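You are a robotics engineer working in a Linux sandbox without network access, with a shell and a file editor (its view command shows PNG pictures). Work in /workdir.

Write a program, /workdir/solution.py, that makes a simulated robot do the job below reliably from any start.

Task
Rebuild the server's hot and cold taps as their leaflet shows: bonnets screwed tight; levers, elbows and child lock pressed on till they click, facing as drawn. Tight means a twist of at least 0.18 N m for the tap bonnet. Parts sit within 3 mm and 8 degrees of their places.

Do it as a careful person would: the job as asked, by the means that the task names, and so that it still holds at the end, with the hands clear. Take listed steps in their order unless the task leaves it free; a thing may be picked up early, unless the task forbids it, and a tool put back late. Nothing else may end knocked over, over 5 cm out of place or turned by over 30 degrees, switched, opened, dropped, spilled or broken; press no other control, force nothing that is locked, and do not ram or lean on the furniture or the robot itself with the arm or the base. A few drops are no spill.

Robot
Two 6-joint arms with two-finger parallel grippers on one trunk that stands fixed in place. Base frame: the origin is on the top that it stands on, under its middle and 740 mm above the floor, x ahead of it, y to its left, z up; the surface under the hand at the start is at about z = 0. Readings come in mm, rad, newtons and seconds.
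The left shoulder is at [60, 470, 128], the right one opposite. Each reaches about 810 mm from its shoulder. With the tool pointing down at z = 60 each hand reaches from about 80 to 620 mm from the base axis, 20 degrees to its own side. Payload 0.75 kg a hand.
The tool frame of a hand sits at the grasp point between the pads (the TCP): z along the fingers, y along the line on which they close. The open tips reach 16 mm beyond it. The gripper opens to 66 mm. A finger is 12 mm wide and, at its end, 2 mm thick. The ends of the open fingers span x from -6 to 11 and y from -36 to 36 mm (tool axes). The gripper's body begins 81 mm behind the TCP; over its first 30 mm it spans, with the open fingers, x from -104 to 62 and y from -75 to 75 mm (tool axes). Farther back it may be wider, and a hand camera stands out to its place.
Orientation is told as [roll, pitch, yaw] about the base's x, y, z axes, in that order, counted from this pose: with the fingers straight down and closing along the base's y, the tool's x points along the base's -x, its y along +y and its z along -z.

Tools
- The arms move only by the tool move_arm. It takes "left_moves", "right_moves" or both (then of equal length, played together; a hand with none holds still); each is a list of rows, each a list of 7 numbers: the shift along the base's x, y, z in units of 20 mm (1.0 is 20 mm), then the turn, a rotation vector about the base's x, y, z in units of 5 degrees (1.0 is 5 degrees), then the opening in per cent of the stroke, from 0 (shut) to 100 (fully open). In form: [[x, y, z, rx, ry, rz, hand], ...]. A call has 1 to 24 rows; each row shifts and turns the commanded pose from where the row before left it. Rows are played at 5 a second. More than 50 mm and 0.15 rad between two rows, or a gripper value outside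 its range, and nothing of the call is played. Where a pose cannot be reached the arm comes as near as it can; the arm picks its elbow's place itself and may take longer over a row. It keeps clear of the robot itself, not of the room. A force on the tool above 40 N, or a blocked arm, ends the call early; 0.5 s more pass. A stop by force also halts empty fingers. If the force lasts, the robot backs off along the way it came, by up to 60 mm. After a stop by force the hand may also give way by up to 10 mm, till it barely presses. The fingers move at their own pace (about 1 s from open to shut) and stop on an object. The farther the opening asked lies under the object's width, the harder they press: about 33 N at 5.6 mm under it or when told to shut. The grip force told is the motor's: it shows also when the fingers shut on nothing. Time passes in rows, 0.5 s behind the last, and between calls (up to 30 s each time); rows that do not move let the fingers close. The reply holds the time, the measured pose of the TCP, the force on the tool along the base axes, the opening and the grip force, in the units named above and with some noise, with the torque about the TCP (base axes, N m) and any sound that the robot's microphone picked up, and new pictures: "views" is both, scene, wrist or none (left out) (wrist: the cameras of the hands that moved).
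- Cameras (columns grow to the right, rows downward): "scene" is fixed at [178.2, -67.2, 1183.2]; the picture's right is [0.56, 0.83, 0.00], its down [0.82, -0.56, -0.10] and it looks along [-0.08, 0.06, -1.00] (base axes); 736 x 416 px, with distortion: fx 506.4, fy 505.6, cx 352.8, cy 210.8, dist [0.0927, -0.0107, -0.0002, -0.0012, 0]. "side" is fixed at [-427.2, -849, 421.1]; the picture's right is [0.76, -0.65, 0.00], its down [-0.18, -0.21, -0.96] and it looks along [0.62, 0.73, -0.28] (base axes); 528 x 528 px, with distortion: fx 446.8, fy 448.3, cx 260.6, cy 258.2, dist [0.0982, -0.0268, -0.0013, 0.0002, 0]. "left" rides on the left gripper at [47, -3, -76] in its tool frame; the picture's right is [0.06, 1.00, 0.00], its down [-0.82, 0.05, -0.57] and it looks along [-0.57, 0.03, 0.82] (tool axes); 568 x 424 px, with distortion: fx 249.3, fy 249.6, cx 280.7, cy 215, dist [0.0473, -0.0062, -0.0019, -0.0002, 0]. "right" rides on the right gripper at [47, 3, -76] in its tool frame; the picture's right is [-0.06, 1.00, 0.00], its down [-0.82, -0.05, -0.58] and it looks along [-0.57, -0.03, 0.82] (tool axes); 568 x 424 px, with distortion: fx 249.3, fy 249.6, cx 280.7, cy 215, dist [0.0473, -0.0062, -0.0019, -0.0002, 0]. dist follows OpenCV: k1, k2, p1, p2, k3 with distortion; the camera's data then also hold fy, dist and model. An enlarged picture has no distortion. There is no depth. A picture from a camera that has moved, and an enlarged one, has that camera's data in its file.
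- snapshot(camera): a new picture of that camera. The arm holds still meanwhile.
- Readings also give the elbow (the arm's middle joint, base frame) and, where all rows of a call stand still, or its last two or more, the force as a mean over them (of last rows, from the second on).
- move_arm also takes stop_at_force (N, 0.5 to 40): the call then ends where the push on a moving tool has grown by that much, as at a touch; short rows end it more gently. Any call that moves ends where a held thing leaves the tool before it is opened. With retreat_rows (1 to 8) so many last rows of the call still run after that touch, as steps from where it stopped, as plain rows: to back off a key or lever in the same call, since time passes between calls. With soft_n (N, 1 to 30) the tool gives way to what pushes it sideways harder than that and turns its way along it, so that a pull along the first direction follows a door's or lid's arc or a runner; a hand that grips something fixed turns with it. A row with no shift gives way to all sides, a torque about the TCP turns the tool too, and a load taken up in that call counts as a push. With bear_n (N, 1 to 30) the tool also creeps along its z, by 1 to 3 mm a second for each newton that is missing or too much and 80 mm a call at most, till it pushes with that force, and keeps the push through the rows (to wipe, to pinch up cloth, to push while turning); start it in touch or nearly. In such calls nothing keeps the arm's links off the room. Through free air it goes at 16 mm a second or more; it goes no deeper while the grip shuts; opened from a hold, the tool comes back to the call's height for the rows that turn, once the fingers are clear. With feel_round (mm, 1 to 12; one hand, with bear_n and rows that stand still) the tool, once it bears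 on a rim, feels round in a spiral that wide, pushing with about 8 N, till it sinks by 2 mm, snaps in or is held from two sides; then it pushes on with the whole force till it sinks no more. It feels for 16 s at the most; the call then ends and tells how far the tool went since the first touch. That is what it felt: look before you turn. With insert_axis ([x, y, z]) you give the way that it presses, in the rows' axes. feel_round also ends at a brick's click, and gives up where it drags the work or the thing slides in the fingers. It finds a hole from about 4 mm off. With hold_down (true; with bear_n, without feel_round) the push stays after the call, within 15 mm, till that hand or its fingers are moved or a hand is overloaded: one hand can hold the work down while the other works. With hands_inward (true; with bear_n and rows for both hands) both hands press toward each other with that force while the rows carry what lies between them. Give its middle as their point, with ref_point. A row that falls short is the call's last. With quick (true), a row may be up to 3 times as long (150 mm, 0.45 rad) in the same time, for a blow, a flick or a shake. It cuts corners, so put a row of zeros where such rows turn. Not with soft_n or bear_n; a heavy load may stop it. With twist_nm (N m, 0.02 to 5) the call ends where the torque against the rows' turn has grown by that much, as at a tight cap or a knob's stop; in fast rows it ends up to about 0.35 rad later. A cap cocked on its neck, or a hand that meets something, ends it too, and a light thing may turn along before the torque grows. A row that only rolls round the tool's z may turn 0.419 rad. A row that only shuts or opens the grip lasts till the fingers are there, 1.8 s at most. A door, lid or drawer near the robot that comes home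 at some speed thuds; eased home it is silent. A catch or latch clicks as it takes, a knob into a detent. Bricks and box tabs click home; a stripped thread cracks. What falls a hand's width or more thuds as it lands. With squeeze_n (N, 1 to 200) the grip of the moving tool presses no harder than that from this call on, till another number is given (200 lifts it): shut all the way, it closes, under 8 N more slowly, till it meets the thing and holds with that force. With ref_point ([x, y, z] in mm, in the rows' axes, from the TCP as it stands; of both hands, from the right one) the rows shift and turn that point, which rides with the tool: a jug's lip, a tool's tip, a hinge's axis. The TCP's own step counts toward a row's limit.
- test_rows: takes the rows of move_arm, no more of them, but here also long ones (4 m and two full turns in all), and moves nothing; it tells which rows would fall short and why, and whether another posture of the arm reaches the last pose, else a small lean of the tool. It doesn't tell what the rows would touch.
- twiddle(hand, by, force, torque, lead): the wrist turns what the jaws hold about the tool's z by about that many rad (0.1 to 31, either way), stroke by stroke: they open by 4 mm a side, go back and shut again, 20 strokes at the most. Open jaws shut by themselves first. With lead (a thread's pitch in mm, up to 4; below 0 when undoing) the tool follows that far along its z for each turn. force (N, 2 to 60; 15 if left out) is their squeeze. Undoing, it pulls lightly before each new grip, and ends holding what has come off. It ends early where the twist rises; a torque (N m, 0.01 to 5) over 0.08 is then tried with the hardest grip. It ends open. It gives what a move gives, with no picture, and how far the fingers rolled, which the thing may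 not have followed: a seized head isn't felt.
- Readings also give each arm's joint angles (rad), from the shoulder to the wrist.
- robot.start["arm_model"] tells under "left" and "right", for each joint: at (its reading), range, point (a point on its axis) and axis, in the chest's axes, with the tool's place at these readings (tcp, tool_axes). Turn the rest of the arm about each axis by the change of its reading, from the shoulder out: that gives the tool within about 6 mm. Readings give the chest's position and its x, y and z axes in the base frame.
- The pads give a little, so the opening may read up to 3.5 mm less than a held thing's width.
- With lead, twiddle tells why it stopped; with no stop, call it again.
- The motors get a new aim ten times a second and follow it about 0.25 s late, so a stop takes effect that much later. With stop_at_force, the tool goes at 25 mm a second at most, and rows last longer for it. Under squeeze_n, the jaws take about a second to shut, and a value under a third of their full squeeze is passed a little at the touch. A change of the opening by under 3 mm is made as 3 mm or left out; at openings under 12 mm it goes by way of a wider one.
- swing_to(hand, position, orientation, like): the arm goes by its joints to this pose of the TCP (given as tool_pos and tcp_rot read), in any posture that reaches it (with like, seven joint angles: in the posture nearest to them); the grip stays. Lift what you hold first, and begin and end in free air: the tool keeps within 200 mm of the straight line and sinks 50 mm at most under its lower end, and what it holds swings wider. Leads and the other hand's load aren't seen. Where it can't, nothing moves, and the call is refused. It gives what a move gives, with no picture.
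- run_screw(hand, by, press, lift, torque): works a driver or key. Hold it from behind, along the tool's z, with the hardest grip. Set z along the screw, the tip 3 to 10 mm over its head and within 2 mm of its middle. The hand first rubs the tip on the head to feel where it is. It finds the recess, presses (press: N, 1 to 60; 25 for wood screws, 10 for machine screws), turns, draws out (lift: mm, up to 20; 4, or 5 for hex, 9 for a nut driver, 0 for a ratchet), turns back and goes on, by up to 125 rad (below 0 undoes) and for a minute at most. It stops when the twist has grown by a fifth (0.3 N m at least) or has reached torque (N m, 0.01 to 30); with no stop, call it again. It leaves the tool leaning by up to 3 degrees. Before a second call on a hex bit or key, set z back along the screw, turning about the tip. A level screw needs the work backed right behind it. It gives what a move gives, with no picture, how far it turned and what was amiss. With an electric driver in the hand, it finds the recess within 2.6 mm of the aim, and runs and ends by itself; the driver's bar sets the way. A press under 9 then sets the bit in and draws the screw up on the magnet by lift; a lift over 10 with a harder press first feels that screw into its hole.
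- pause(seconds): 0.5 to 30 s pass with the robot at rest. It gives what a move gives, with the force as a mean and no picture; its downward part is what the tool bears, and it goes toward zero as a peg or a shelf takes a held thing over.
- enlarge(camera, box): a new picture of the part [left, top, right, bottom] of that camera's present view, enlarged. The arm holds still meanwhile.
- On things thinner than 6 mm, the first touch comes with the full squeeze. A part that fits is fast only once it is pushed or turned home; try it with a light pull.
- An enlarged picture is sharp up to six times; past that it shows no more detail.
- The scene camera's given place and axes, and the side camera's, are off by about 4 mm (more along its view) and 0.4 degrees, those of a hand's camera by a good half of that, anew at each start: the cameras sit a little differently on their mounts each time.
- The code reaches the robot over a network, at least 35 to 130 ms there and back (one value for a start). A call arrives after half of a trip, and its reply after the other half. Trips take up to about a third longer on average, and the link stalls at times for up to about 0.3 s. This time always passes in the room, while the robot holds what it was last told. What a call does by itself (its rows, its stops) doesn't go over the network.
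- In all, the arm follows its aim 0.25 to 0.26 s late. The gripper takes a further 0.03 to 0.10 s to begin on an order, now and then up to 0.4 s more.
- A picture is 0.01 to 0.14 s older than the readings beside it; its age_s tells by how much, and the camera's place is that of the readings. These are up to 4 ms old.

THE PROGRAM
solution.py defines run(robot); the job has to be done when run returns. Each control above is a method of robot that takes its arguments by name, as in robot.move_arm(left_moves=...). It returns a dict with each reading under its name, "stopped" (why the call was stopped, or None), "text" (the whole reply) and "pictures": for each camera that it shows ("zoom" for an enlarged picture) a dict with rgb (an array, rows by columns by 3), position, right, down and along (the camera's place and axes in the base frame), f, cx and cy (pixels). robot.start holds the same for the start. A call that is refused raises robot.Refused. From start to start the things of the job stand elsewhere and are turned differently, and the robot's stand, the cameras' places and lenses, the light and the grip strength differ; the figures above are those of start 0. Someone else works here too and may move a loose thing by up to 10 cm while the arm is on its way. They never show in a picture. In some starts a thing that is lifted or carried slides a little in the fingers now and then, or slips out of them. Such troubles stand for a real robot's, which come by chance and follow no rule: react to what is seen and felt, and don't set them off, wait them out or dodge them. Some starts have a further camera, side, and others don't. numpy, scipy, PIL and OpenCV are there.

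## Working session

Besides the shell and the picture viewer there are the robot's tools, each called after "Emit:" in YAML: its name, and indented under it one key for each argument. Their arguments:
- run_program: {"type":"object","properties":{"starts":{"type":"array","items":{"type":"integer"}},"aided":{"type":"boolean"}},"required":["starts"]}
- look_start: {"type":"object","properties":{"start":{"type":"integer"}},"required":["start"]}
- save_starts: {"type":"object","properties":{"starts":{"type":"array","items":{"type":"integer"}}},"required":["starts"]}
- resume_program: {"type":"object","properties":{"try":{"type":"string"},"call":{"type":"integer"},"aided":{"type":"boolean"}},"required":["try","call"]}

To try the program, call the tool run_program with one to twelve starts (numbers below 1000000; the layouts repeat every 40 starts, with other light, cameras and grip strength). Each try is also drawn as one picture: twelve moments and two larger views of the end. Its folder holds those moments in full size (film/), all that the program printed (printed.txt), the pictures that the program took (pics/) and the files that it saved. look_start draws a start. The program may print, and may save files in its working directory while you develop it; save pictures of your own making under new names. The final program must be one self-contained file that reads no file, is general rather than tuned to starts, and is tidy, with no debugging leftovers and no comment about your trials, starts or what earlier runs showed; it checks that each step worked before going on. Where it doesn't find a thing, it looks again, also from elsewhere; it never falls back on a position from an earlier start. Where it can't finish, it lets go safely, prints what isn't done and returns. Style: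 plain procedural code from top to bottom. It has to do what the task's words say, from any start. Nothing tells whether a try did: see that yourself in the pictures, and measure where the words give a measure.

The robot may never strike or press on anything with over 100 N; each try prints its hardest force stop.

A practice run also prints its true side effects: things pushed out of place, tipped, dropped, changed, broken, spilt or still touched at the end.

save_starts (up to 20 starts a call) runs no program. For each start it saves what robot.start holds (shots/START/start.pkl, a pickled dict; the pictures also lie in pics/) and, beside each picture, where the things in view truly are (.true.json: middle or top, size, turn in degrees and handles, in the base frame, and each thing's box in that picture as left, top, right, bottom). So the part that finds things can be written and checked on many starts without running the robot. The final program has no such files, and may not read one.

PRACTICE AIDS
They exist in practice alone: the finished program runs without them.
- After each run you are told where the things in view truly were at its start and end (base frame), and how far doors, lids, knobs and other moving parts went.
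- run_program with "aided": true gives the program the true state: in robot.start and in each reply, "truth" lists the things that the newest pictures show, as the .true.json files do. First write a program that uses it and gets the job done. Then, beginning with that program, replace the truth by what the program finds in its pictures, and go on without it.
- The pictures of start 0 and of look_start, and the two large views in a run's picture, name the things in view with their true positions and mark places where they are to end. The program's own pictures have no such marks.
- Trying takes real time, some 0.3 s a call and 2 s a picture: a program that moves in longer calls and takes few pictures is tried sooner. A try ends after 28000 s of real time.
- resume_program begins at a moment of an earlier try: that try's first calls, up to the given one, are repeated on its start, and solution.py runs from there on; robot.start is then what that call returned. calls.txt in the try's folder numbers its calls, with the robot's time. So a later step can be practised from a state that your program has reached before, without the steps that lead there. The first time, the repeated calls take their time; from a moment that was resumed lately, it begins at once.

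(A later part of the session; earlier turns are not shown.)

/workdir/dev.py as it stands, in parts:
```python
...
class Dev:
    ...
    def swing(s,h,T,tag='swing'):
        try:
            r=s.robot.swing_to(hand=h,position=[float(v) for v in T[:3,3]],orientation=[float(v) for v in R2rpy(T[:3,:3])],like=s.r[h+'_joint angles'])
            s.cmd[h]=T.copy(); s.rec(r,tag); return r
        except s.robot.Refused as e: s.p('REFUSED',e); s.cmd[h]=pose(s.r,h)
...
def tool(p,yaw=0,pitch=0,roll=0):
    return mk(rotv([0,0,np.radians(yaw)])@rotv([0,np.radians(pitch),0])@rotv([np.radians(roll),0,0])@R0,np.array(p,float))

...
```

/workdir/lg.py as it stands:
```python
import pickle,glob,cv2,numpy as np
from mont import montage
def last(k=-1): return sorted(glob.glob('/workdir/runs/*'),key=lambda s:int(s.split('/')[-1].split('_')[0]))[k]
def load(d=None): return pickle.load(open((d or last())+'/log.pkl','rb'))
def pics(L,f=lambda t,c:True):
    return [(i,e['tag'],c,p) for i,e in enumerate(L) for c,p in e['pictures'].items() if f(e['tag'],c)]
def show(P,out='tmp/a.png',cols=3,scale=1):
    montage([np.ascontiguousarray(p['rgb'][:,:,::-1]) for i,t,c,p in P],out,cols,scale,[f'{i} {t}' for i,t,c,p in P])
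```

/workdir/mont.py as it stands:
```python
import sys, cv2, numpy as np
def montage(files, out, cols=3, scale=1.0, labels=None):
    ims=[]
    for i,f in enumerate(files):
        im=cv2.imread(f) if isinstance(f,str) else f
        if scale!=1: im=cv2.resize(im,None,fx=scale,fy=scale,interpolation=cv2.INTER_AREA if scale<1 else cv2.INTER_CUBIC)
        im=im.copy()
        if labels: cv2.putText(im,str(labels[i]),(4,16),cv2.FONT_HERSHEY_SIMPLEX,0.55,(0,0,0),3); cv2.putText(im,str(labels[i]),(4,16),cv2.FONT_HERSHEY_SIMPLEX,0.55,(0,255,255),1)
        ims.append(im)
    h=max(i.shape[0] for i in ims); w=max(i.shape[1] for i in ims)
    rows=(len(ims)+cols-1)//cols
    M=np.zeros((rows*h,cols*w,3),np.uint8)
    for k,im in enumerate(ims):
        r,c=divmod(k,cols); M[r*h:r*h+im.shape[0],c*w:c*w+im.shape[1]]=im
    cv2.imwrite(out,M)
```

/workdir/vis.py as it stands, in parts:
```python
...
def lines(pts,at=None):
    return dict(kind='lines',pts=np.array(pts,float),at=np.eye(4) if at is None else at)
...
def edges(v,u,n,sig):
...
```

```bash
mkdir -p /workdir/src && cd /workdir/src && cat > a_geometry.py <<'E'
"""Rebuilds the server's hot and cold taps as their leaflet shows.

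Things are located by fitting their outlines to the edges in pictures. The tap unit itself
serves to calibrate both arms. Lengths are in mm; a pose is a 4 x 4 matrix in the base frame.
"""
from types import SimpleNamespace as Record

import cv2
import numpy as np
from scipy.optimize import least_squares
from scipy.spatial.transform import Rotation

inv = np.linalg.inv
norm = np.linalg.norm


# ---------------------------------------------------------------------------------- geometry

def unit(v):
    v = np.asarray(v, float)
    return v / np.maximum(norm(v, axis=-1, keepdims=True), 1e-12)


def pose_of(axes, place):
    pose = np.zeros(np.shape(axes)[:-2] + (4, 4))
    pose[..., :3, :3], pose[..., :3, 3], pose[..., 3, 3] = axes, place, 1
    return pose


def frame(place=(0, 0, 0), degrees=(0, 0, 0)):
    """The pose at a place, turned by a rotation vector in degrees."""
    return pose_of(Rotation.from_rotvec(np.radians(degrees)).as_matrix(), place)


def motion(six):
    """The pose for a shift and a rotation vector in rad."""
    return pose_of(Rotation.from_rotvec(six[..., 3:]).as_matrix(), six[..., :3])


def six_of(pose):
    turn = Rotation.from_matrix(pose[..., :3, :3]).as_rotvec()
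    return np.concatenate([pose[..., :3, 3], turn], -1)


def apply(pose, points):
    return np.asarray(points, float) @ pose[:3, :3].T + pose[:3, 3]


def lifted(pose, height):
    return frame((0, 0, height)) @ pose


def angle_between(a, b):
    return np.degrees(np.arccos(np.clip(np.sum(unit(a) * unit(b), -1), -1, 1)))


def heading(v):
    return np.degrees(np.arctan2(v[1], v[0]))


# ------------------------------------------------------------------------------------ shapes
# A shape is a list of pieces: turned bodies, boxes and drawn lines.

def turned(profile, rings=(), bore=(), at=np.eye(4)):
    """A body about z. Profile, visible rings and bore are lists of (height, radius)."""
    profile = np.array(profile, float)
    low, high, radius = profile[0, 0], profile[-1, 0], profile[:, 1].max()
    return Record(form="turned", at=at, profile=profile, rings=rings, bore=np.array(bore, float),
                  middle=np.array([0, 0, (low + high) / 2]),
                  half=np.array([radius, radius, (high - low) / 2]))


def box(half, at, rounding=0.0):
    return Record(form="box", at=at, middle=np.zeros(3), half=np.array(half, float),
                  rounding=rounding)


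def drawn(points):
    return Record(form="drawn", at=np.eye(4), points=np.array(points, float))


def placed(shape, pose):
    return [Record(**{**vars(piece), "at": pose @ piece.at}) for piece in shape]


def encloses(piece, points, skin=0.15):
    p = apply(inv(piece.at), points)
    if piece.form == "box":
        return distance_to(piece, points) < -skin
    z, r = p[..., 2], np.hypot(p[..., 0], p[..., 1])
    wall = np.minimum(np.interp(z - skin, *piece.profile.T), np.interp(z + skin, *piece.profile.T))
    inside = (np.abs(z - piece.middle[2]) < piece.half[2] - skin) & (r < wall - skin)
    return inside & (r > np.interp(z, *piece.bore.T) + skin) if len(piece.bore) else inside


def distance_to(piece, points):
    """Signed distance to a box, or to the cylinder round a turned body."""
    p = np.abs(apply(inv(piece.at), points) - piece.middle)
    if piece.form == "box":
        d = p - (piece.half - piece.rounding)
        return norm(np.maximum(d, 0), axis=-1) + np.minimum(d.max(-1), 0) - piece.rounding
    side, end = np.hypot(p[..., 0], p[..., 1]) - piece.half[0], p[..., 2] - piece.half[2]
    outside = np.hypot(np.maximum(side, 0), np.maximum(end, 0))
    return outside + np.minimum(np.maximum(side, end), 0)


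def along_line(a, b, step):
    count = max(1, int(norm(b - a) / step))
    share = (np.arange(count) + 0.5)[:, None] / count
    return a + (b - a) * share, np.tile(unit(b - a), (count, 1))


def edges_of(piece, eye, step):
    """Points and directions along the edges that a piece shows to an eye."""
    eye = apply(inv(piece.at), eye)
    found = [(np.zeros((0, 3)), np.zeros((0, 3)))]
    if piece.form == "drawn":
        found += [along_line(a, b, step) for a, b in zip(piece.points, piece.points[1:])]
    elif piece.form == "turned":
        for z, r in piece.rings:
            a = np.linspace(0, 2 * np.pi, max(10, int(2 * np.pi * r / step)), endpoint=False)
            c, s = np.cos(a), np.sin(a)
            found.append((np.c_[r * c, r * s, z + 0 * a], np.c_[-s, c, 0 * a]))
        for (z0, r0), (z1, r1) in zip(piece.profile, piece.profile[1:]):
            cosine = (r0 + (r1 - r0) * (eye[2] - z0) / (z1 - z0)) / max(norm(eye[:2]), 1e-6)
            if z1 - z0 > 1.2 and abs(cosine) < 1:
                for a in np.arctan2(eye[1], eye[0]) + np.arccos(cosine) * np.array([1, -1]):
                    out = np.array([np.cos(a), np.sin(a), 0])
                    found.append(along_line(out * r0 + [0, 0, z0], out * r1 + [0, 0, z1], step))
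    else:
        core = np.diag(piece.half - piece.rounding)
        for i in range(3):
            for a, b in ((1, 1), (1, -1), (-1, 1), (-1, -1)):
                u, v = a * core[(i + 1) % 3], b * core[(i + 2) % 3]
                out = unit(np.cross(core[i], u + v - eye))
                out *= np.sign(out @ (unit(u) + unit(v)))
                if piece.rounding == 0 or min(out @ u, out @ v) >= 0:
                    middle = u + v + piece.rounding * out
                    found.append(along_line(middle - core[i], middle + core[i], step))
    points, directions = (np.vstack(x) for x in zip(*found))
    return apply(piece.at, points), directions @ piece.at[:3, :3].T


def hidden_by(shape, points, eye):
    rays = unit(eye - points)
    hidden = np.zeros(len(points), bool)
    for piece in shape:
        if piece.form == "drawn":
            continue
        to_middle = apply(piece.at, piece.middle) - points
        nearest = np.sum(to_middle * rays, 1)
        chord = np.sqrt(np.maximum(piece.half @ piece.half - np.sum(to_middle ** 2, 1)
                                   + nearest ** 2, 0))
        ask = ~hidden & (chord > 0) & (nearest + chord > 0.4)
        first, last = np.maximum(nearest - chord, 0.4)[ask], (nearest + chord)[ask]
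        steps = first[:, None] + (last - first)[:, None] * np.linspace(0, 1, 30) ** 1.5
        samples = points[ask, None] + rays[ask, None] * steps[..., None]
        hidden[ask] = encloses(piece, samples).any(1)
    return hidden

E
cat > c_vision.py <<'E'

# ---------------------------------------------------------------------------------- pictures

def camera_pose(picture):
    u, _, v = np.linalg.svd(np.array([picture["right"], picture["down"], picture["along"]]).T)
    return pose_of(u @ v, picture["position"])


def make_view(picture, pose=None):
    """An undistorted picture in Lab colours, with its camera and a mask of what to ignore."""
    rgb, f = picture["rgb"], picture["f"]
    centre = np.array([picture["cx"], picture["cy"]])
    if "dist" in picture:
        given = np.array([[f, 0, centre[0]], [0, picture.get("fy", f), centre[1]], [0, 0, 1]])
        square = np.array([[f, 0, centre[0]], [0, f, centre[1]], [0, 0, 1]])
        rgb = cv2.undistort(rgb, given, np.array(picture["dist"], float), None, square)
    smooth = cv2.GaussianBlur(rgb.astype(np.float32) / 255, (0, 0), 0.8)
    return Record(rgb=rgb, lab=cv2.cvtColor(smooth, cv2.COLOR_RGB2Lab), f=f, centre=centre,
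                  pose=camera_pose(picture) if pose is None else pose, size=rgb.shape[1::-1],
                  mask=np.zeros(rgb.shape[:2], np.uint8), responses={})


def pixels(view, points):
    p = apply(inv(view.pose), points)
    return p[..., :2] / np.maximum(p[..., 2:], 1.0) * view.f + view.centre


def on_plane(view, pixel, height):
    """Where the ray through a pixel meets a level plane."""
    ray = view.pose[:3, :3] @ np.r_[(np.asarray(pixel) - view.centre) / view.f, 1]
    return view.pose[:3, 3] + ray * (height - view.pose[2, 3]) / min(ray[2], -1e-3)


def in_sight(view, points):
    u = pixels(view, points)
    seen = (u > 3).all(1) & (u < np.array(view.size) - 4).all(1)
    seen[seen] = view.mask[u[seen, 1].astype(int), u[seen, 0].astype(int)] == 0
    return seen


def mask_out(view, points, margin):
    """Ignores the convex hull of some points, widened by a margin in pixels."""
    hull = cv2.convexHull(np.clip(pixels(view, points), -9000, 9000).astype(np.int32))
    cv2.fillConvexPoly(view.mask, hull, 1)
    cv2.polylines(view.mask, [hull], True, 1, 2 * int(np.ceil(margin)) + 1)


def outline(view, shape, pose, step, screens=()):
    """The visible edge points of a shape and their directions, in the shape's frame."""
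    eye = apply(inv(pose), view.pose[:3, 3])
    points, directions = (np.vstack(x) for x in zip(*(edges_of(p, eye, step) for p in shape)))
    seen = in_sight(view, apply(pose, points))
    seen[seen] = ~hidden_by(shape + placed(screens, inv(pose)), points[seen], eye)
    return points[seen], directions[seen]


def pixel_normals(view, pose, points, directions):
    u = pixels(view, apply(pose, points))
    t = unit(pixels(view, apply(pose, points + 0.05 * directions)) - u)
    return u, np.c_[-t[:, 1], t[:, 0]]


def nearest_edges(view, u, normals, width):
    """For each pixel the offset along its normal to the likeliest edge, and a weight."""
    pitch = max(0.5, width / 5)
    offsets = np.arange(-16, 17) * pitch
    image = view.lab if pitch < 1.3 else cv2.GaussianBlur(view.lab, (0, 0), 0.6 * pitch)
    profile = 0
    for aside in (-1.5, 0, 1.5):
        start = u + aside * np.c_[normals[:, 1], -normals[:, 0]]
        at = (start[:, None] + offsets[:, None] * normals[:, None]).astype(np.float32)
        profile += cv2.remap(image, at, None, cv2.INTER_LINEAR, None, cv2.BORDER_REPLICATE) / 3
    slope = norm(profile[:, 2:] - profile[:, :-2], axis=2) / (2 * min(pitch, 1.3))
    before, here, after, offsets = slope[:, :-2], slope[:, 1:-1], slope[:, 2:], offsets[2:-2]
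    score = (here >= before) * (here >= after) * np.minimum(here, 12)
    score = score * np.exp(-0.5 * (offsets / (1.5 * width)) ** 2)
    best = np.arange(len(u)), score.argmax(1)
    a, b, c = before[best], here[best], after[best]
    fine = np.clip(0.5 * (a - c) / np.minimum(a - 2 * b + c, -1e-6), -0.5, 0.5)
    return offsets[best[1]] + pitch * fine, (score[best] > 0) * b ** 2 / (b ** 2 + 1.5 ** 2)


def fit(view, shape, pose, about, spread, start=None, widths=(6, 4, 2.5, 1.5, 1, 1), step=1.0,
        screens=()):
    """Moves a shape from its expected pose till its outline lies on the picture's edges.

    The spread (3 x mm, 3 x degrees) tells how well that pose is known, along and round the axes
    of the frame `about`. The quality is the share of the outline that found an edge.
    """
    local = inv(about) @ pose
    shape = placed(shape, local)
    now = about if start is None else start @ inv(local)
    prior = np.diag(np.r_[spread[:3], np.radians(spread[3:])] ** -2.0)
    for i, width in enumerate(widths):
        if i % 2 == 0 or i == len(widths) - 1:
            points, directions = outline(view, shape, now, step, screens)
        if len(points) < 8:
            return Record(pose=pose, quality=0.0, count=0, covariance=inv(prior))
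        u, normals = pixel_normals(view, now, points, directions)
        offset, weight = nearest_edges(view, u, normals, width)
        seen_from = inv(view.pose) @ now
        p = apply(seen_from, points)
        pull = np.c_[normals, -np.sum(normals * p[:, :2], 1) / p[:, 2]] * view.f / p[:, 2:]
        pull = pull @ seen_from[:3, :3]
        jacobian = np.c_[pull, np.cross(points, pull)]
        so_far, x = six_of(inv(about) @ now), np.zeros(6)
        for scale in (width, width, width / 2, width / 2, width / 2):
            w = weight / (1 + ((offset - jacobian @ x) / scale) ** 2) ** 2 / (2 * width ** 2)
            information = jacobian.T @ (jacobian * w[:, None]) + prior
            x = np.linalg.solve(information, jacobian.T @ (w * offset) - prior @ so_far)
        now = now @ motion(x)
    quality = float(np.mean(weight * np.exp(-0.5 * (offset - jacobian @ x) ** 2)))
    return Record(pose=now @ local, quality=quality, count=len(points),
                  covariance=inv(information))


def edge_responses(view, shrink):
    """How much each pixel of the shrunk picture looks like an edge, for eight directions."""
    if shrink not in view.responses:
        image = cv2.resize(view.lab, None, fx=1 / shrink, fy=1 / shrink,
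                           interpolation=cv2.INTER_AREA)
        gx, gy = cv2.Sobel(image, -1, 1, 0) / 8, cv2.Sobel(image, -1, 0, 1) / 8
        xx, xy, yy = (gx * gx).sum(2), (gx * gy).sum(2), (gy * gy).sum(2)
        layers = []
        for a in np.arange(8) * np.pi / 8:
            c, s = float(np.cos(a)), float(np.sin(a))
            energy = np.maximum(c * c * xx + 2 * c * s * xy + s * s * yy, 0)
            r = (energy / (xx + yy + 1e-6)) ** 4 * energy / (energy + 9)
            layers.append(cv2.GaussianBlur(r, (0, 0), 0.9) - 0.7 * cv2.GaussianBlur(r, (0, 0), 5))
        view.responses[shrink] = np.array(layers)
    return view.responses[shrink]


def best_shift(view, shape, pose, reach, shrink, step, screens=()):
    """Slides an outline over the picture by up to `reach` pixels: best score and its shift."""
    points, directions = outline(view, shape, pose, step, screens)
    if len(points) < 8:
        return 0.0, np.zeros(2)
    u, normals = pixel_normals(view, pose, points, directions)
    n = int(reach / shrink) + 1
    padded = np.pad(edge_responses(view, shrink), ((0, 0), (n, n + 1), (n, n + 1)))
    layer = np.round(np.arctan2(normals[:, 1], normals[:, 0]) / np.pi * 8).astype(int) % 8
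    corner = np.round((u + 0.5) / shrink - 0.5).astype(int)
    score = sum(padded[k, y:y + 2 * n + 1, x:x + 2 * n + 1] for k, (x, y) in zip(layer, corner))
    y, x = np.unravel_index(score.argmax(), score.shape)
    return float(score.max()) / len(points), shrink * np.array([x - n, y - n], float)


def swung(view, pose, point, shift):
    """A pose turned about the camera so that a point of it moves by some pixels."""
    eye = view.pose[:3, 3]
    ray = view.pose[:3, :3] @ np.r_[(pixels(view, point) + shift - view.centre) / view.f, 1]
    turn = np.degrees(np.cross(unit(point - eye), unit(ray)))
    return frame(eye, turn) @ frame(-eye) @ pose


def slid(view, pose, point, shift):
    """A pose shifted level so that a point of it moves by some pixels."""
    return frame(on_plane(view, pixels(view, point) + shift, point[2]) - point) @ pose

E
cat > b_models.py <<'E'

# -------------------------------------------------------------------------------- the things
# The tap unit's frame lies on the top between the taps, with x toward the manifold and y toward
# the hot tap. A part's frame lies in the middle of its underside, turned as when it is fitted.

HOT, COLD = 1, -1
TAP_Y, POST_X, RIM_Z, MANIFOLD_Z = 48.0, 62.0, 80.6, 63.9


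def tap_unit():
    shape = [box((19.9, 84.85, 29.95), frame((59.9, 0, 33.95)), 5.5),
             box((64.3, 114.3, 2), frame((28.3, 0, 2)), 0.5)]
    for side in (HOT, COLD):
        y = side * TAP_Y
        label = [(45.7, 3.8), (58, 3.8), (58, 34.2), (45.7, 34.2), (45.7, 3.8)]
        shape += [
            turned([(21.5, 5.84), (34.5, 7.6), (44, 15.17), (62.1, 15.17)],
                   [(21.5, 5.84), (44, 15.17)], [(49.9, -1), (50, 10.27)], frame((0, y, 0))),
            turned([(62.15, 19.12), (65.05, 19.12)], [(62.15, 19.12), (65.05, 19.12)],
                   [(0, 10.27)], frame((0, y, 0))),
            turned([(65.05, 13.82), (RIM_Z, 13.82)], [(RIM_Z, 10.27)], [(0, 10.27)],
                   frame((0, y, 0))),
            turned([(MANIFOLD_Z, 5.08), (74.3, 5.08)], [(MANIFOLD_Z, 5.08)], (),
                   frame((POST_X, y, 0))),
            turned([(13, 7.6), (40, 7.6)], [(40, 7.6)], (), frame((0, y, 50.75), (0, 90, 0))),
            drawn([(a, side * b, MANIFOLD_Z) for a, b in label])]
        shape += [turned([(4, 4.44), (5, 4.44)], [(5, 4.44)], (), frame((x, side * 104.25, 0)))
                  for x in (-26.35, 82.7)]
    return shape


def lever_shape(with_peg):
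    shape = [turned([(0, 11), (19, 11)], [(0, 11), (19, 11)]),
             box((12, 8, 4), frame((-20, 0, 10), (0, -10, 0)), 1.5),
             box((11, 13, 5), frame((-41, 0, 6), (0, -5, 0)), 3)]
    return shape + [turned([(19, 3), (24.7, 3), (26, 2)], [(26, 2)])] * with_peg


UNIT = tap_unit()
UNIT_MIDDLE = frame((30, 0, 50))

SHAPES = {
    "cup": [turned([(0, 8), (2, 9.9), (20, 9.9)], [(2, 9.9), (20, 9.9), (20, 4.75), (19, 3.25)],
                   [(19, 3.25), (20, 4.75)])],
    "stem": [turned([(0, 3), (13.8, 3)], [(0, 3)]),
             turned([(13.8, 7), (16.3, 7)], [(13.8, 7), (16.3, 7)]),
             turned([(16.3, 2.95), (50.2, 2.95), (52, 1.83)], [(52, 1.83)])],
    "spring": [turned([(0.5, 6.3), (15.5, 6.3)], [(0.5, 6.3), (15.5, 6.3)], [(0, 5)])],
    "ring": [turned([(0, 18.5), (5, 18.5)], [(0, 18.5), (5, 18.5), (5, 14.2)], [(0, 14.2)])],
    "bonnet": [turned([(0, 18.5), (22.5, 18.5)], [(0, 18.5), (22.5, 18.5), (22.5, 4)], [(0, 4)])],
    "elbow": [turned([(0, 9), (24.9, 9), (27.9, 5.8)], [(0, 9), (0, 6.6), (14, 9), (27.9, 5.8)],
                     [(14, 6), (14.1, -1)]),
              turned([(7, 6.2), (28.8, 6.2)], [(28.8, 6.2)], (), frame((0, 0, 20.35), (0, 90, 0))),
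              turned([(20, 8.95), (22.15, 8.95)], [(20, 8.95), (22.15, 8.95)], (),
                     frame((0, 0, 20.35), (0, 90, 0)))],
    "red lever": lever_shape(True),
    "blue lever": lever_shape(False),
    "lock": [turned([(0, 9), (11.55, 9), (13.6, 7)], [(0, 9), (11.55, 9), (13.6, 7)])],
}

# The edge of a finger near its tip as the hand's camera sees it; y counts from the pad.
FINGER_EDGE = np.array([(13.35, 13.05, -9.35), (8.42, 1.65, 15.97), (8.72, 0, 15.06),
                        (-1.09, -0.1, 14.85), (-10.05, 2.43, -9.35)])
# Cuts through a finger: z, least and greatest x, inner and outer y.
FINGER_CUTS = np.array([(15.5, -1.1, 8.6, 0, 2), (-9.35, -10.05, 13.35, 2.4, 13.05),
                        (-35, -22.5, 22, 4.8, 23), (-50, -30, 30, 6, 28), (-78, -22, 22, 8, 28)])


def finger_points(points, width):
    return [(points + [0, width / 2, 0]) * [1, side, 1] for side in (1, -1)]


def hand_balls(width):
    """Balls (x, y, z, radius, margin) in the tool frame that cover the hand."""
    balls = []
    for z in (14.6, 12, 8.5, 4, -2, -9, -18, -30, -45, -64):
        low, high, inner, outer = (np.interp(-z, -FINGER_CUTS[:, 0], c) for c in FINGER_CUTS.T[1:])
        r = (outer - inner) / 2
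        for x in np.linspace(low + r, high - r, 3):
            balls += [(x, side * (width / 2 + inner + r), z, r, (15 - z) / 25) for side in (1, -1)]
    balls += [(x, y, -90, 14, 4) for x in (-12, 12) for y in np.linspace(-64, 64, 8)]
    balls += [(x, y, z, 16, 5) for x, z in ((-92, -110), (-71, -123)) for y in (-8, 8)]
    balls += [(51, 0, -82, 12, 4), (33, 0, -84, 8, 4), (-45, 0, -122, 16, 5), (-8, 0, -115, 28, 5),
              (0, 0, -150, 32, 6), (0, 0, -195, 42, 8)]
    return np.array(balls)

E
cat > d_arms.py <<'E'

# -------------------------------------------------------------------------------------- arms
# Joint angles q are the true ones, counted alike for both arms; a reading is q - offsets.

HANDS = ("left", "right")
FINGERS_DOWN = np.diag([-1.0, 1.0, -1.0])
LOWEST = np.array([-2.4, -1.6, 0.3, -2.3, 0.3, -2.9])
HIGHEST = np.array([2.4, 1.17, 2.85, 2.3, 2.12, 2.9])
FRICTION = np.array([2.2, 17.0, 7.5, 2.5, 3.3, 2.5]) / 1000
STROKE = 66.0


def read_pose(reply, hand):
    axes = Rotation.from_euler("xyz", reply[hand + "_tcp_rot"]).as_matrix() @ FINGERS_DOWN
    return pose_of(axes, reply[hand + "_tool_pos"])


def arm_links(arm, q):
    """The tool's pose, the elbow and the wrist for one or many sets of joint angles."""
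    swing, rise = q[..., 0], q[..., 1] + arm.bend
    elbow = arm.shoulder + arm.upper * np.stack(
        [np.cos(swing) * np.sin(rise), np.sin(swing) * np.sin(rise), np.cos(rise)], -1)
    forearm = Rotation.from_euler("ZY", np.stack([swing, q[..., 1] + q[..., 2] - np.pi / 2], -1))
    wrist = elbow + arm.fore * forearm.apply([1, 0, 0])
    axes = (forearm * Rotation.from_euler("XYX", q[..., 3:])).as_matrix()
    axes = axes[..., [2, 1, 0]] * [-1, 1, 1]
    return pose_of(axes, wrist + arm.tool * axes[..., 2]), elbow, wrist


def tool_pose(arm, q):
    return arm_links(arm, q)[0]


def joints_for(arm, pose):
    """Joint angles for one or many poses; too far a pose gets the arm stretched straight."""
    wrist = pose[..., :3, 3] - arm.tool * pose[..., :3, 2] - arm.shoulder
    far = norm(wrist, axis=-1)
    upper, fore = arm.upper, arm.fore
    at_shoulder = np.arccos(np.clip((far ** 2 + upper ** 2 - fore ** 2) / (2 * far * upper), -1, 1))
    at_elbow = np.arccos(np.clip((upper ** 2 + fore ** 2 - far ** 2) / (2 * upper * fore), -1, 1))
    swing = np.arctan2(wrist[..., 1], wrist[..., 0])
    shoulder = np.arccos(wrist[..., 2] / far) - at_shoulder - arm.bend
    elbow = np.pi - at_elbow + arm.bend
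    forearm = Rotation.from_euler("ZY", np.stack([swing, shoulder + elbow - np.pi / 2], -1))
    hand = Rotation.from_matrix((pose[..., :3, :3] * [-1, 1, 1])[..., [2, 1, 0]])
    return np.concatenate([np.stack([swing, shoulder, elbow], -1),
                           (forearm.inv() * hand).as_euler("XYX")], -1)


def in_range(arm, q):
    q = q - arm.offsets
    return ((q > LOWEST) & (q < HIGHEST)).all(-1)


def make_arm(start, hand):
    model = start["arm_model"][hand]
    shoulder, elbow, wrist = np.array(model["point"])[[1, 3, 5]]
    upper = elbow - shoulder
    out = np.cross(model["axis"][1], [0, 0, 1])
    picture = start["pictures"][hand]
    read = read_pose(start, hand)
    arm = Record(hand=hand, side=np.sign(shoulder[1]),
                 shoulder=shoulder + np.round(start["chest position"]), upper=norm(upper),
                 bend=np.arctan2(upper @ out, upper[2]) - model["at"][1],
                 fore=norm(wrist - elbow), tool=norm(model["tcp"] - wrist),
                 offsets=np.zeros(6), given_mount=inv(read) @ camera_pose(picture),
                 lens=make_view(picture), order=read, opening=STROKE,
                 lag=np.c_[np.zeros(6), FRICTION],
                 lag_doubt=np.array([np.diag([1e-4, (0.3 * f) ** 2]) for f in FRICTION]))
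    arm.mount = arm.given_mount
    return arm


def take_readings(job, reply):
    job.reply = reply
    for arm in job.arms:
        arm.q = joints_for(arm, read_pose(reply, arm.hand)) + arm.offsets
        arm.pose = tool_pose(arm, arm.q)
        arm.width = reply[arm.hand + "_width"]
    return reply


def sag(arm, q):
    """By how much the joints' orders must lie beyond them to carry the arm's weight."""
    pose, elbow, wrist = arm_links(arm, q)
    out = [norm(p[..., :2] - arm.shoulder[:2], axis=-1) for p in (elbow, wrist, pose[..., :3, 3])]
    extra = np.zeros(np.shape(q))
    extra[..., 1] = 0.012 - 2.1e-5 * out[0] - 2.3e-5 * out[1] - 1.3e-5 * out[2]
    extra[..., 2] = -0.010
    return extra


def orders_for(arm, path):
    """Joint orders that lead along a path although each joint sticks within a band of friction."""
    orders = []
    order, rest = joints_for(arm, arm.order), arm.q.copy()
    sense = np.zeros(6)
    for q, extra in zip(path, sag(arm, np.array(path))):
        moves = np.abs(q - rest) > 2.5e-4
        sense = np.where(moves, np.sign(q - rest), sense)
        rest = np.where(moves, q, rest)
        wanted = q - arm.offsets + extra + arm.lag[:, 0] + sense * arm.lag[:, 1]
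        order = np.where(sense != 0, wanted, order)
        orders.append(order)
    return np.array(orders), sense


def learn_lag(arm, before, sense):
    """Kalman update of each joint's lag (middle and half width) after a free move."""
    moved = arm.q - before
    lag = joints_for(arm, arm.order) - (arm.q - arm.offsets) - sag(arm, arm.q)
    arm.lag_doubt[:, 0, 0] += (0.02 * np.abs(moved).max() + 4e-4) ** 2
    for j in np.flatnonzero(sense):
        h = np.array([1, sense[j]])
        surprise = lag[j] - h @ arm.lag[j]
        if moved[j] * sense[j] > 5e-4 or surprise * sense[j] > 0 or np.abs(moved).max() > 0.1:
            gain = arm.lag_doubt[j] @ h / (h @ arm.lag_doubt[j] @ h + (0.1 * FRICTION[j]) ** 2)
            arm.lag[j] += gain * surprise
            arm.lag_doubt[j] -= np.outer(gain, h @ arm.lag_doubt[j])
    arm.lag[:, 1] = np.clip(arm.lag[:, 1], 0.4 * FRICTION, 2 * FRICTION)


def play(job, arm, poses, **options):
    """Orders a run of poses, one a row. Tells whether it was played to its end."""
    rows, last = [], arm.order
    for pose in poses:
        shift = pose[:3, 3] - last[:3, 3]
        turn = Rotation.from_matrix(pose[:3, :3] @ last[:3, :3].T).as_rotvec()
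        count = int(max(norm(shift) / 48, norm(turn) / 0.145)) + 1
        row = np.r_[shift / 20 / count, np.degrees(turn) / 5 / count, arm.opening / STROKE * 100]
        rows += [[float(x) for x in row]] * count
        last = pose
    for first in range(0, len(rows), 24):
        reply = job.robot.move_arm(**{arm.hand + "_moves": rows[first:first + 24]}, **options)
        take_readings(job, reply)
        if reply["stopped"] or "out of reach" in reply["text"]:
            guess_order(arm)
            return False
    arm.order = last
    return True


def resting_order(arm):
    return tool_pose(arm, arm.q - arm.offsets + sag(arm, arm.q) + arm.lag[:, 0])


def guess_order(arm):
    """After a call that moved the ordered pose by itself, it is known only roughly."""
    arm.order, arm.order_known = resting_order(arm), False


def renew_order(job, arm):
    """In free air, sets the ordered pose anew."""
    order = resting_order(arm)
    angles = Rotation.from_matrix(order[:3, :3] @ FINGERS_DOWN).as_euler("xyz")
    try:
        take_readings(job, job.robot.swing_to(
            hand=arm.hand, position=order[:3, 3].tolist(), orientation=angles.tolist(),
            like=job.reply[arm.hand + "_joint angles"]))
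        arm.order, arm.order_known = order, True
    except job.robot.Refused:
        pass


def follow(job, arm, path, free=True, **options):
    """Moves through a list of joint angles, one a row."""
    before = arm.q
    orders, sense = orders_for(arm, path)
    done = play(job, arm, tool_pose(arm, orders), **options)
    if done and free:
        learn_lag(arm, before, sense)
    return done


def straight(start, goal, step, degrees=7.0):
    """Poses along the straight line, without its start."""
    shift = goal[:3, 3] - start[:3, 3]
    turn = Rotation.from_matrix(goal[:3, :3] @ start[:3, :3].T).as_rotvec()
    count = int(max(norm(shift) / step, np.degrees(norm(turn)) / degrees)) + 1
    share = np.arange(1, count + 1)[:, None] / count
    return pose_of(Rotation.from_rotvec(turn * share).as_matrix() @ start[:3, :3],
                   start[:3, 3] + shift * share)


def glide(job, arm, goal, step=15.0, **options):
    """Moves the tool straight to a pose."""
    return follow(job, arm, joints_for(arm, straight(arm.pose, goal, step)), **options)


def set_grip(job, arm, opening, **options):
    arm.opening = float(np.clip(opening, 0, STROKE))
    return play(job, arm, [arm.order], **options)


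def hand_view(job, arm, points=None, most=4.0):
    """A picture from the hand's camera, enlarged as far as still shows some points."""
    lens = arm.lens
    lens.pose = arm.pose @ arm.mount
    u = np.array([(0, 0), lens.size]) if points is None else pixels(lens, points)
    picture = take_picture(job, arm.hand, lens, u, most)
    view = make_view(picture, arm.pose @ arm.mount @ inv(arm.given_mount)
                     @ inv(read_pose(job.reply, arm.hand)) @ camera_pose(picture))
    for cuts in (FINGER_CUTS[:2], FINGER_CUTS[1:3], FINGER_CUTS[2:4]):
        corners = np.array([(c[i], c[j], c[0]) for c in cuts for i in (1, 2) for j in (3, 4)])
        for finger in finger_points(corners, arm.width):
            mask_out(view, apply(arm.pose, finger), 2 + view.f / (150 if cuts[0, 0] > 0 else 50))
    return view


def take_picture(job, camera, lens, u, most):
    """The part of a camera's view that holds the pixels u."""
    size = np.array(lens.size, float)
    low, high = np.clip(u.min(0), 0, size), np.clip(u.max(0), 0, size)
    share = max(((high - low) / size).max(), 1 / most)
    if share > 0.9:
        return job.robot.snapshot(camera=camera)["pictures"][camera]
    corner = np.clip((low + high - share * size) / 2, 0, size - share * size)
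    window = [int(round(x)) for x in np.r_[corner, corner + share * size]]
    return job.robot.enlarge(camera=camera, box=window)["pictures"]["zoom"]

E
cd .. && cat > build.py <<'E'
import glob,sys
def build(out='/workdir/main.py'):
    open(out,'w').write(''.join(open(f).read() for f in sorted(glob.glob('/workdir/src/[a-z]_*.py'))).rstrip()+'\n')
if __name__=='__main__': build(*sys.argv[1:])
E
python build.py && python - <<'E'
import pickle,main as M,numpy as np
np.set_printoptions(precision=4,suppress=True,linewidth=200)
for s in (0,3,17):
    st=pickle.load(open(f'shots/{s}/start.pkl','rb'))
    for h in M.HANDS:
        a=M.make_arm(st,h); T=M.read_pose(st,h); q=M.joints_for(a,T)
        print(a.upper.round(2),a.fore.round(2),a.tool.round(2),a.bend.round(4),q,st[h+'_joint angles'],np.abs(M.tool_pose(a,q)-T).max()<1e-6)
from lg import *
L=load('runs/008_start0'); print(L[1]['pictures']['zoom'].keys())
E
grep -n "def snap" -B1 -A2 dev.py | head -3
```

```text
305.85 300.02 199.81 0.1962 [-0.2843 -0.4245  1.7803  0.0019  1.7936 -0.2839] [0.284, -0.424, 0.0, 1.78, -0.002, 1.794, 0.283] True
305.91 300.04 199.71 0.1959 [ 0.0006 -0.0674  1.7292 -0.      1.4907 -0.0024] [0.0, -0.068, 0.0, 1.73, 0.0, 1.491, -0.003] True
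305.91 299.99 199.81 0.1959 [-0.1308 -0.1879  1.6475  0.0028  1.6915 -0.1285] [0.131, -0.188, 0.0, 1.648, -0.002, 1.693, 0.127] True
305.89 299.98 199.71 0.1959 [1.1044 0.7582 0.3282 0.0025 2.0664 1.1035] [1.105, 0.761, 0.0, 0.325, 0.002, 2.068, 1.103] True
305.92 299.93 199.71 0.1961 [-0.8739  0.116   1.3645  0.0004  1.6725 -0.8739] [0.873, 0.117, 0.0, 1.363, 0.0, 1.674, 0.873] True
305.88 300.01 199.71 0.1959 [0.9304 0.448  0.8792 0.0002 1.8258 0.9304] [0.93, 0.449, 0.0, 0.878, 0.0, 1.827, 0.929] True
dict_keys(['position', 'right', 'down', 'along', 'f', 'cx', 'cy', 'age_s', 'rgb'])
47-        return s.play(h,s.line(s.cmd[h],A)+s.line(A,B)+s.line(B,T)+[T]*hold,g,tag,**kw)
48:    def snap(s,c,tag=''): return s.rec(s.robot.snapshot(camera=c),tag)
49-    def zoom(s,c,box,tag=''): return s.rec(s.robot.enlarge(camera=c,box=[int(round(v)) for v in box]),tag)
```

```bash
cd /workdir && python - <<'E'
from lg import *
import main as M
L=load('runs/008_start0'); st=pickle.load(open('shots/0/start.pkl','rb'))
np.set_printoptions(precision=5,suppress=True,linewidth=200)
print(L[1]['pictures']['zoom']['along'],st['pictures']['side']['along'],st['pictures']['left']['along'],st['pictures']['left']['position'])
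ims=[]
for s in (0,22,17):
  st=pickle.load(open(f'shots/{s}/start.pkl','rb'))
  for c in ('scene','side'):
    v=M.make_view(st['pictures'][c]); z=2
    im=cv2.resize(np.ascontiguousarray((255*(v.rgb[:,:,::-1]/255.)**.7).astype(np.uint8)),None,fx=z,fy=z,interpolation=cv2.INTER_CUBIC)
    S=[M.turned([(0,45),(60,45)],[(0,45),(60,45)],(),M.frame((0,0,0))),M.turned([(60,25),(500,25)],[(200,25),(300,25),(500,25)],(),M.frame((0,0,0)))]+[M.turned([(0,100),(20,100)],[(0,100),(20,100)],(),M.frame((60,y,0))) for y in (470,-470)]
    P,_=M.outline(v,S,np.eye(4),8)
    for x,y in M.pixels(v,P)*z: cv2.circle(im,(int(x),int(y)),1,(0,255,0),-1)
    u=M.pixels(v,np.array([30,-200,120.]))*z
    x=int(np.clip(u[0]-330,0,im.shape[1]-660)); y=int(np.clip(u[1]-330,0,im.shape[0]-660)); ims.append(im[y:y+660,x:x+660])
montage(ims,'tmp/a.png',3,0.85)
E
```

```text
[ 0.6209  0.7321 -0.2803] [ 0.6209  0.7321 -0.2803] [ 0.5677  0.0372 -0.8224] [227.  405.5 366.7]
```

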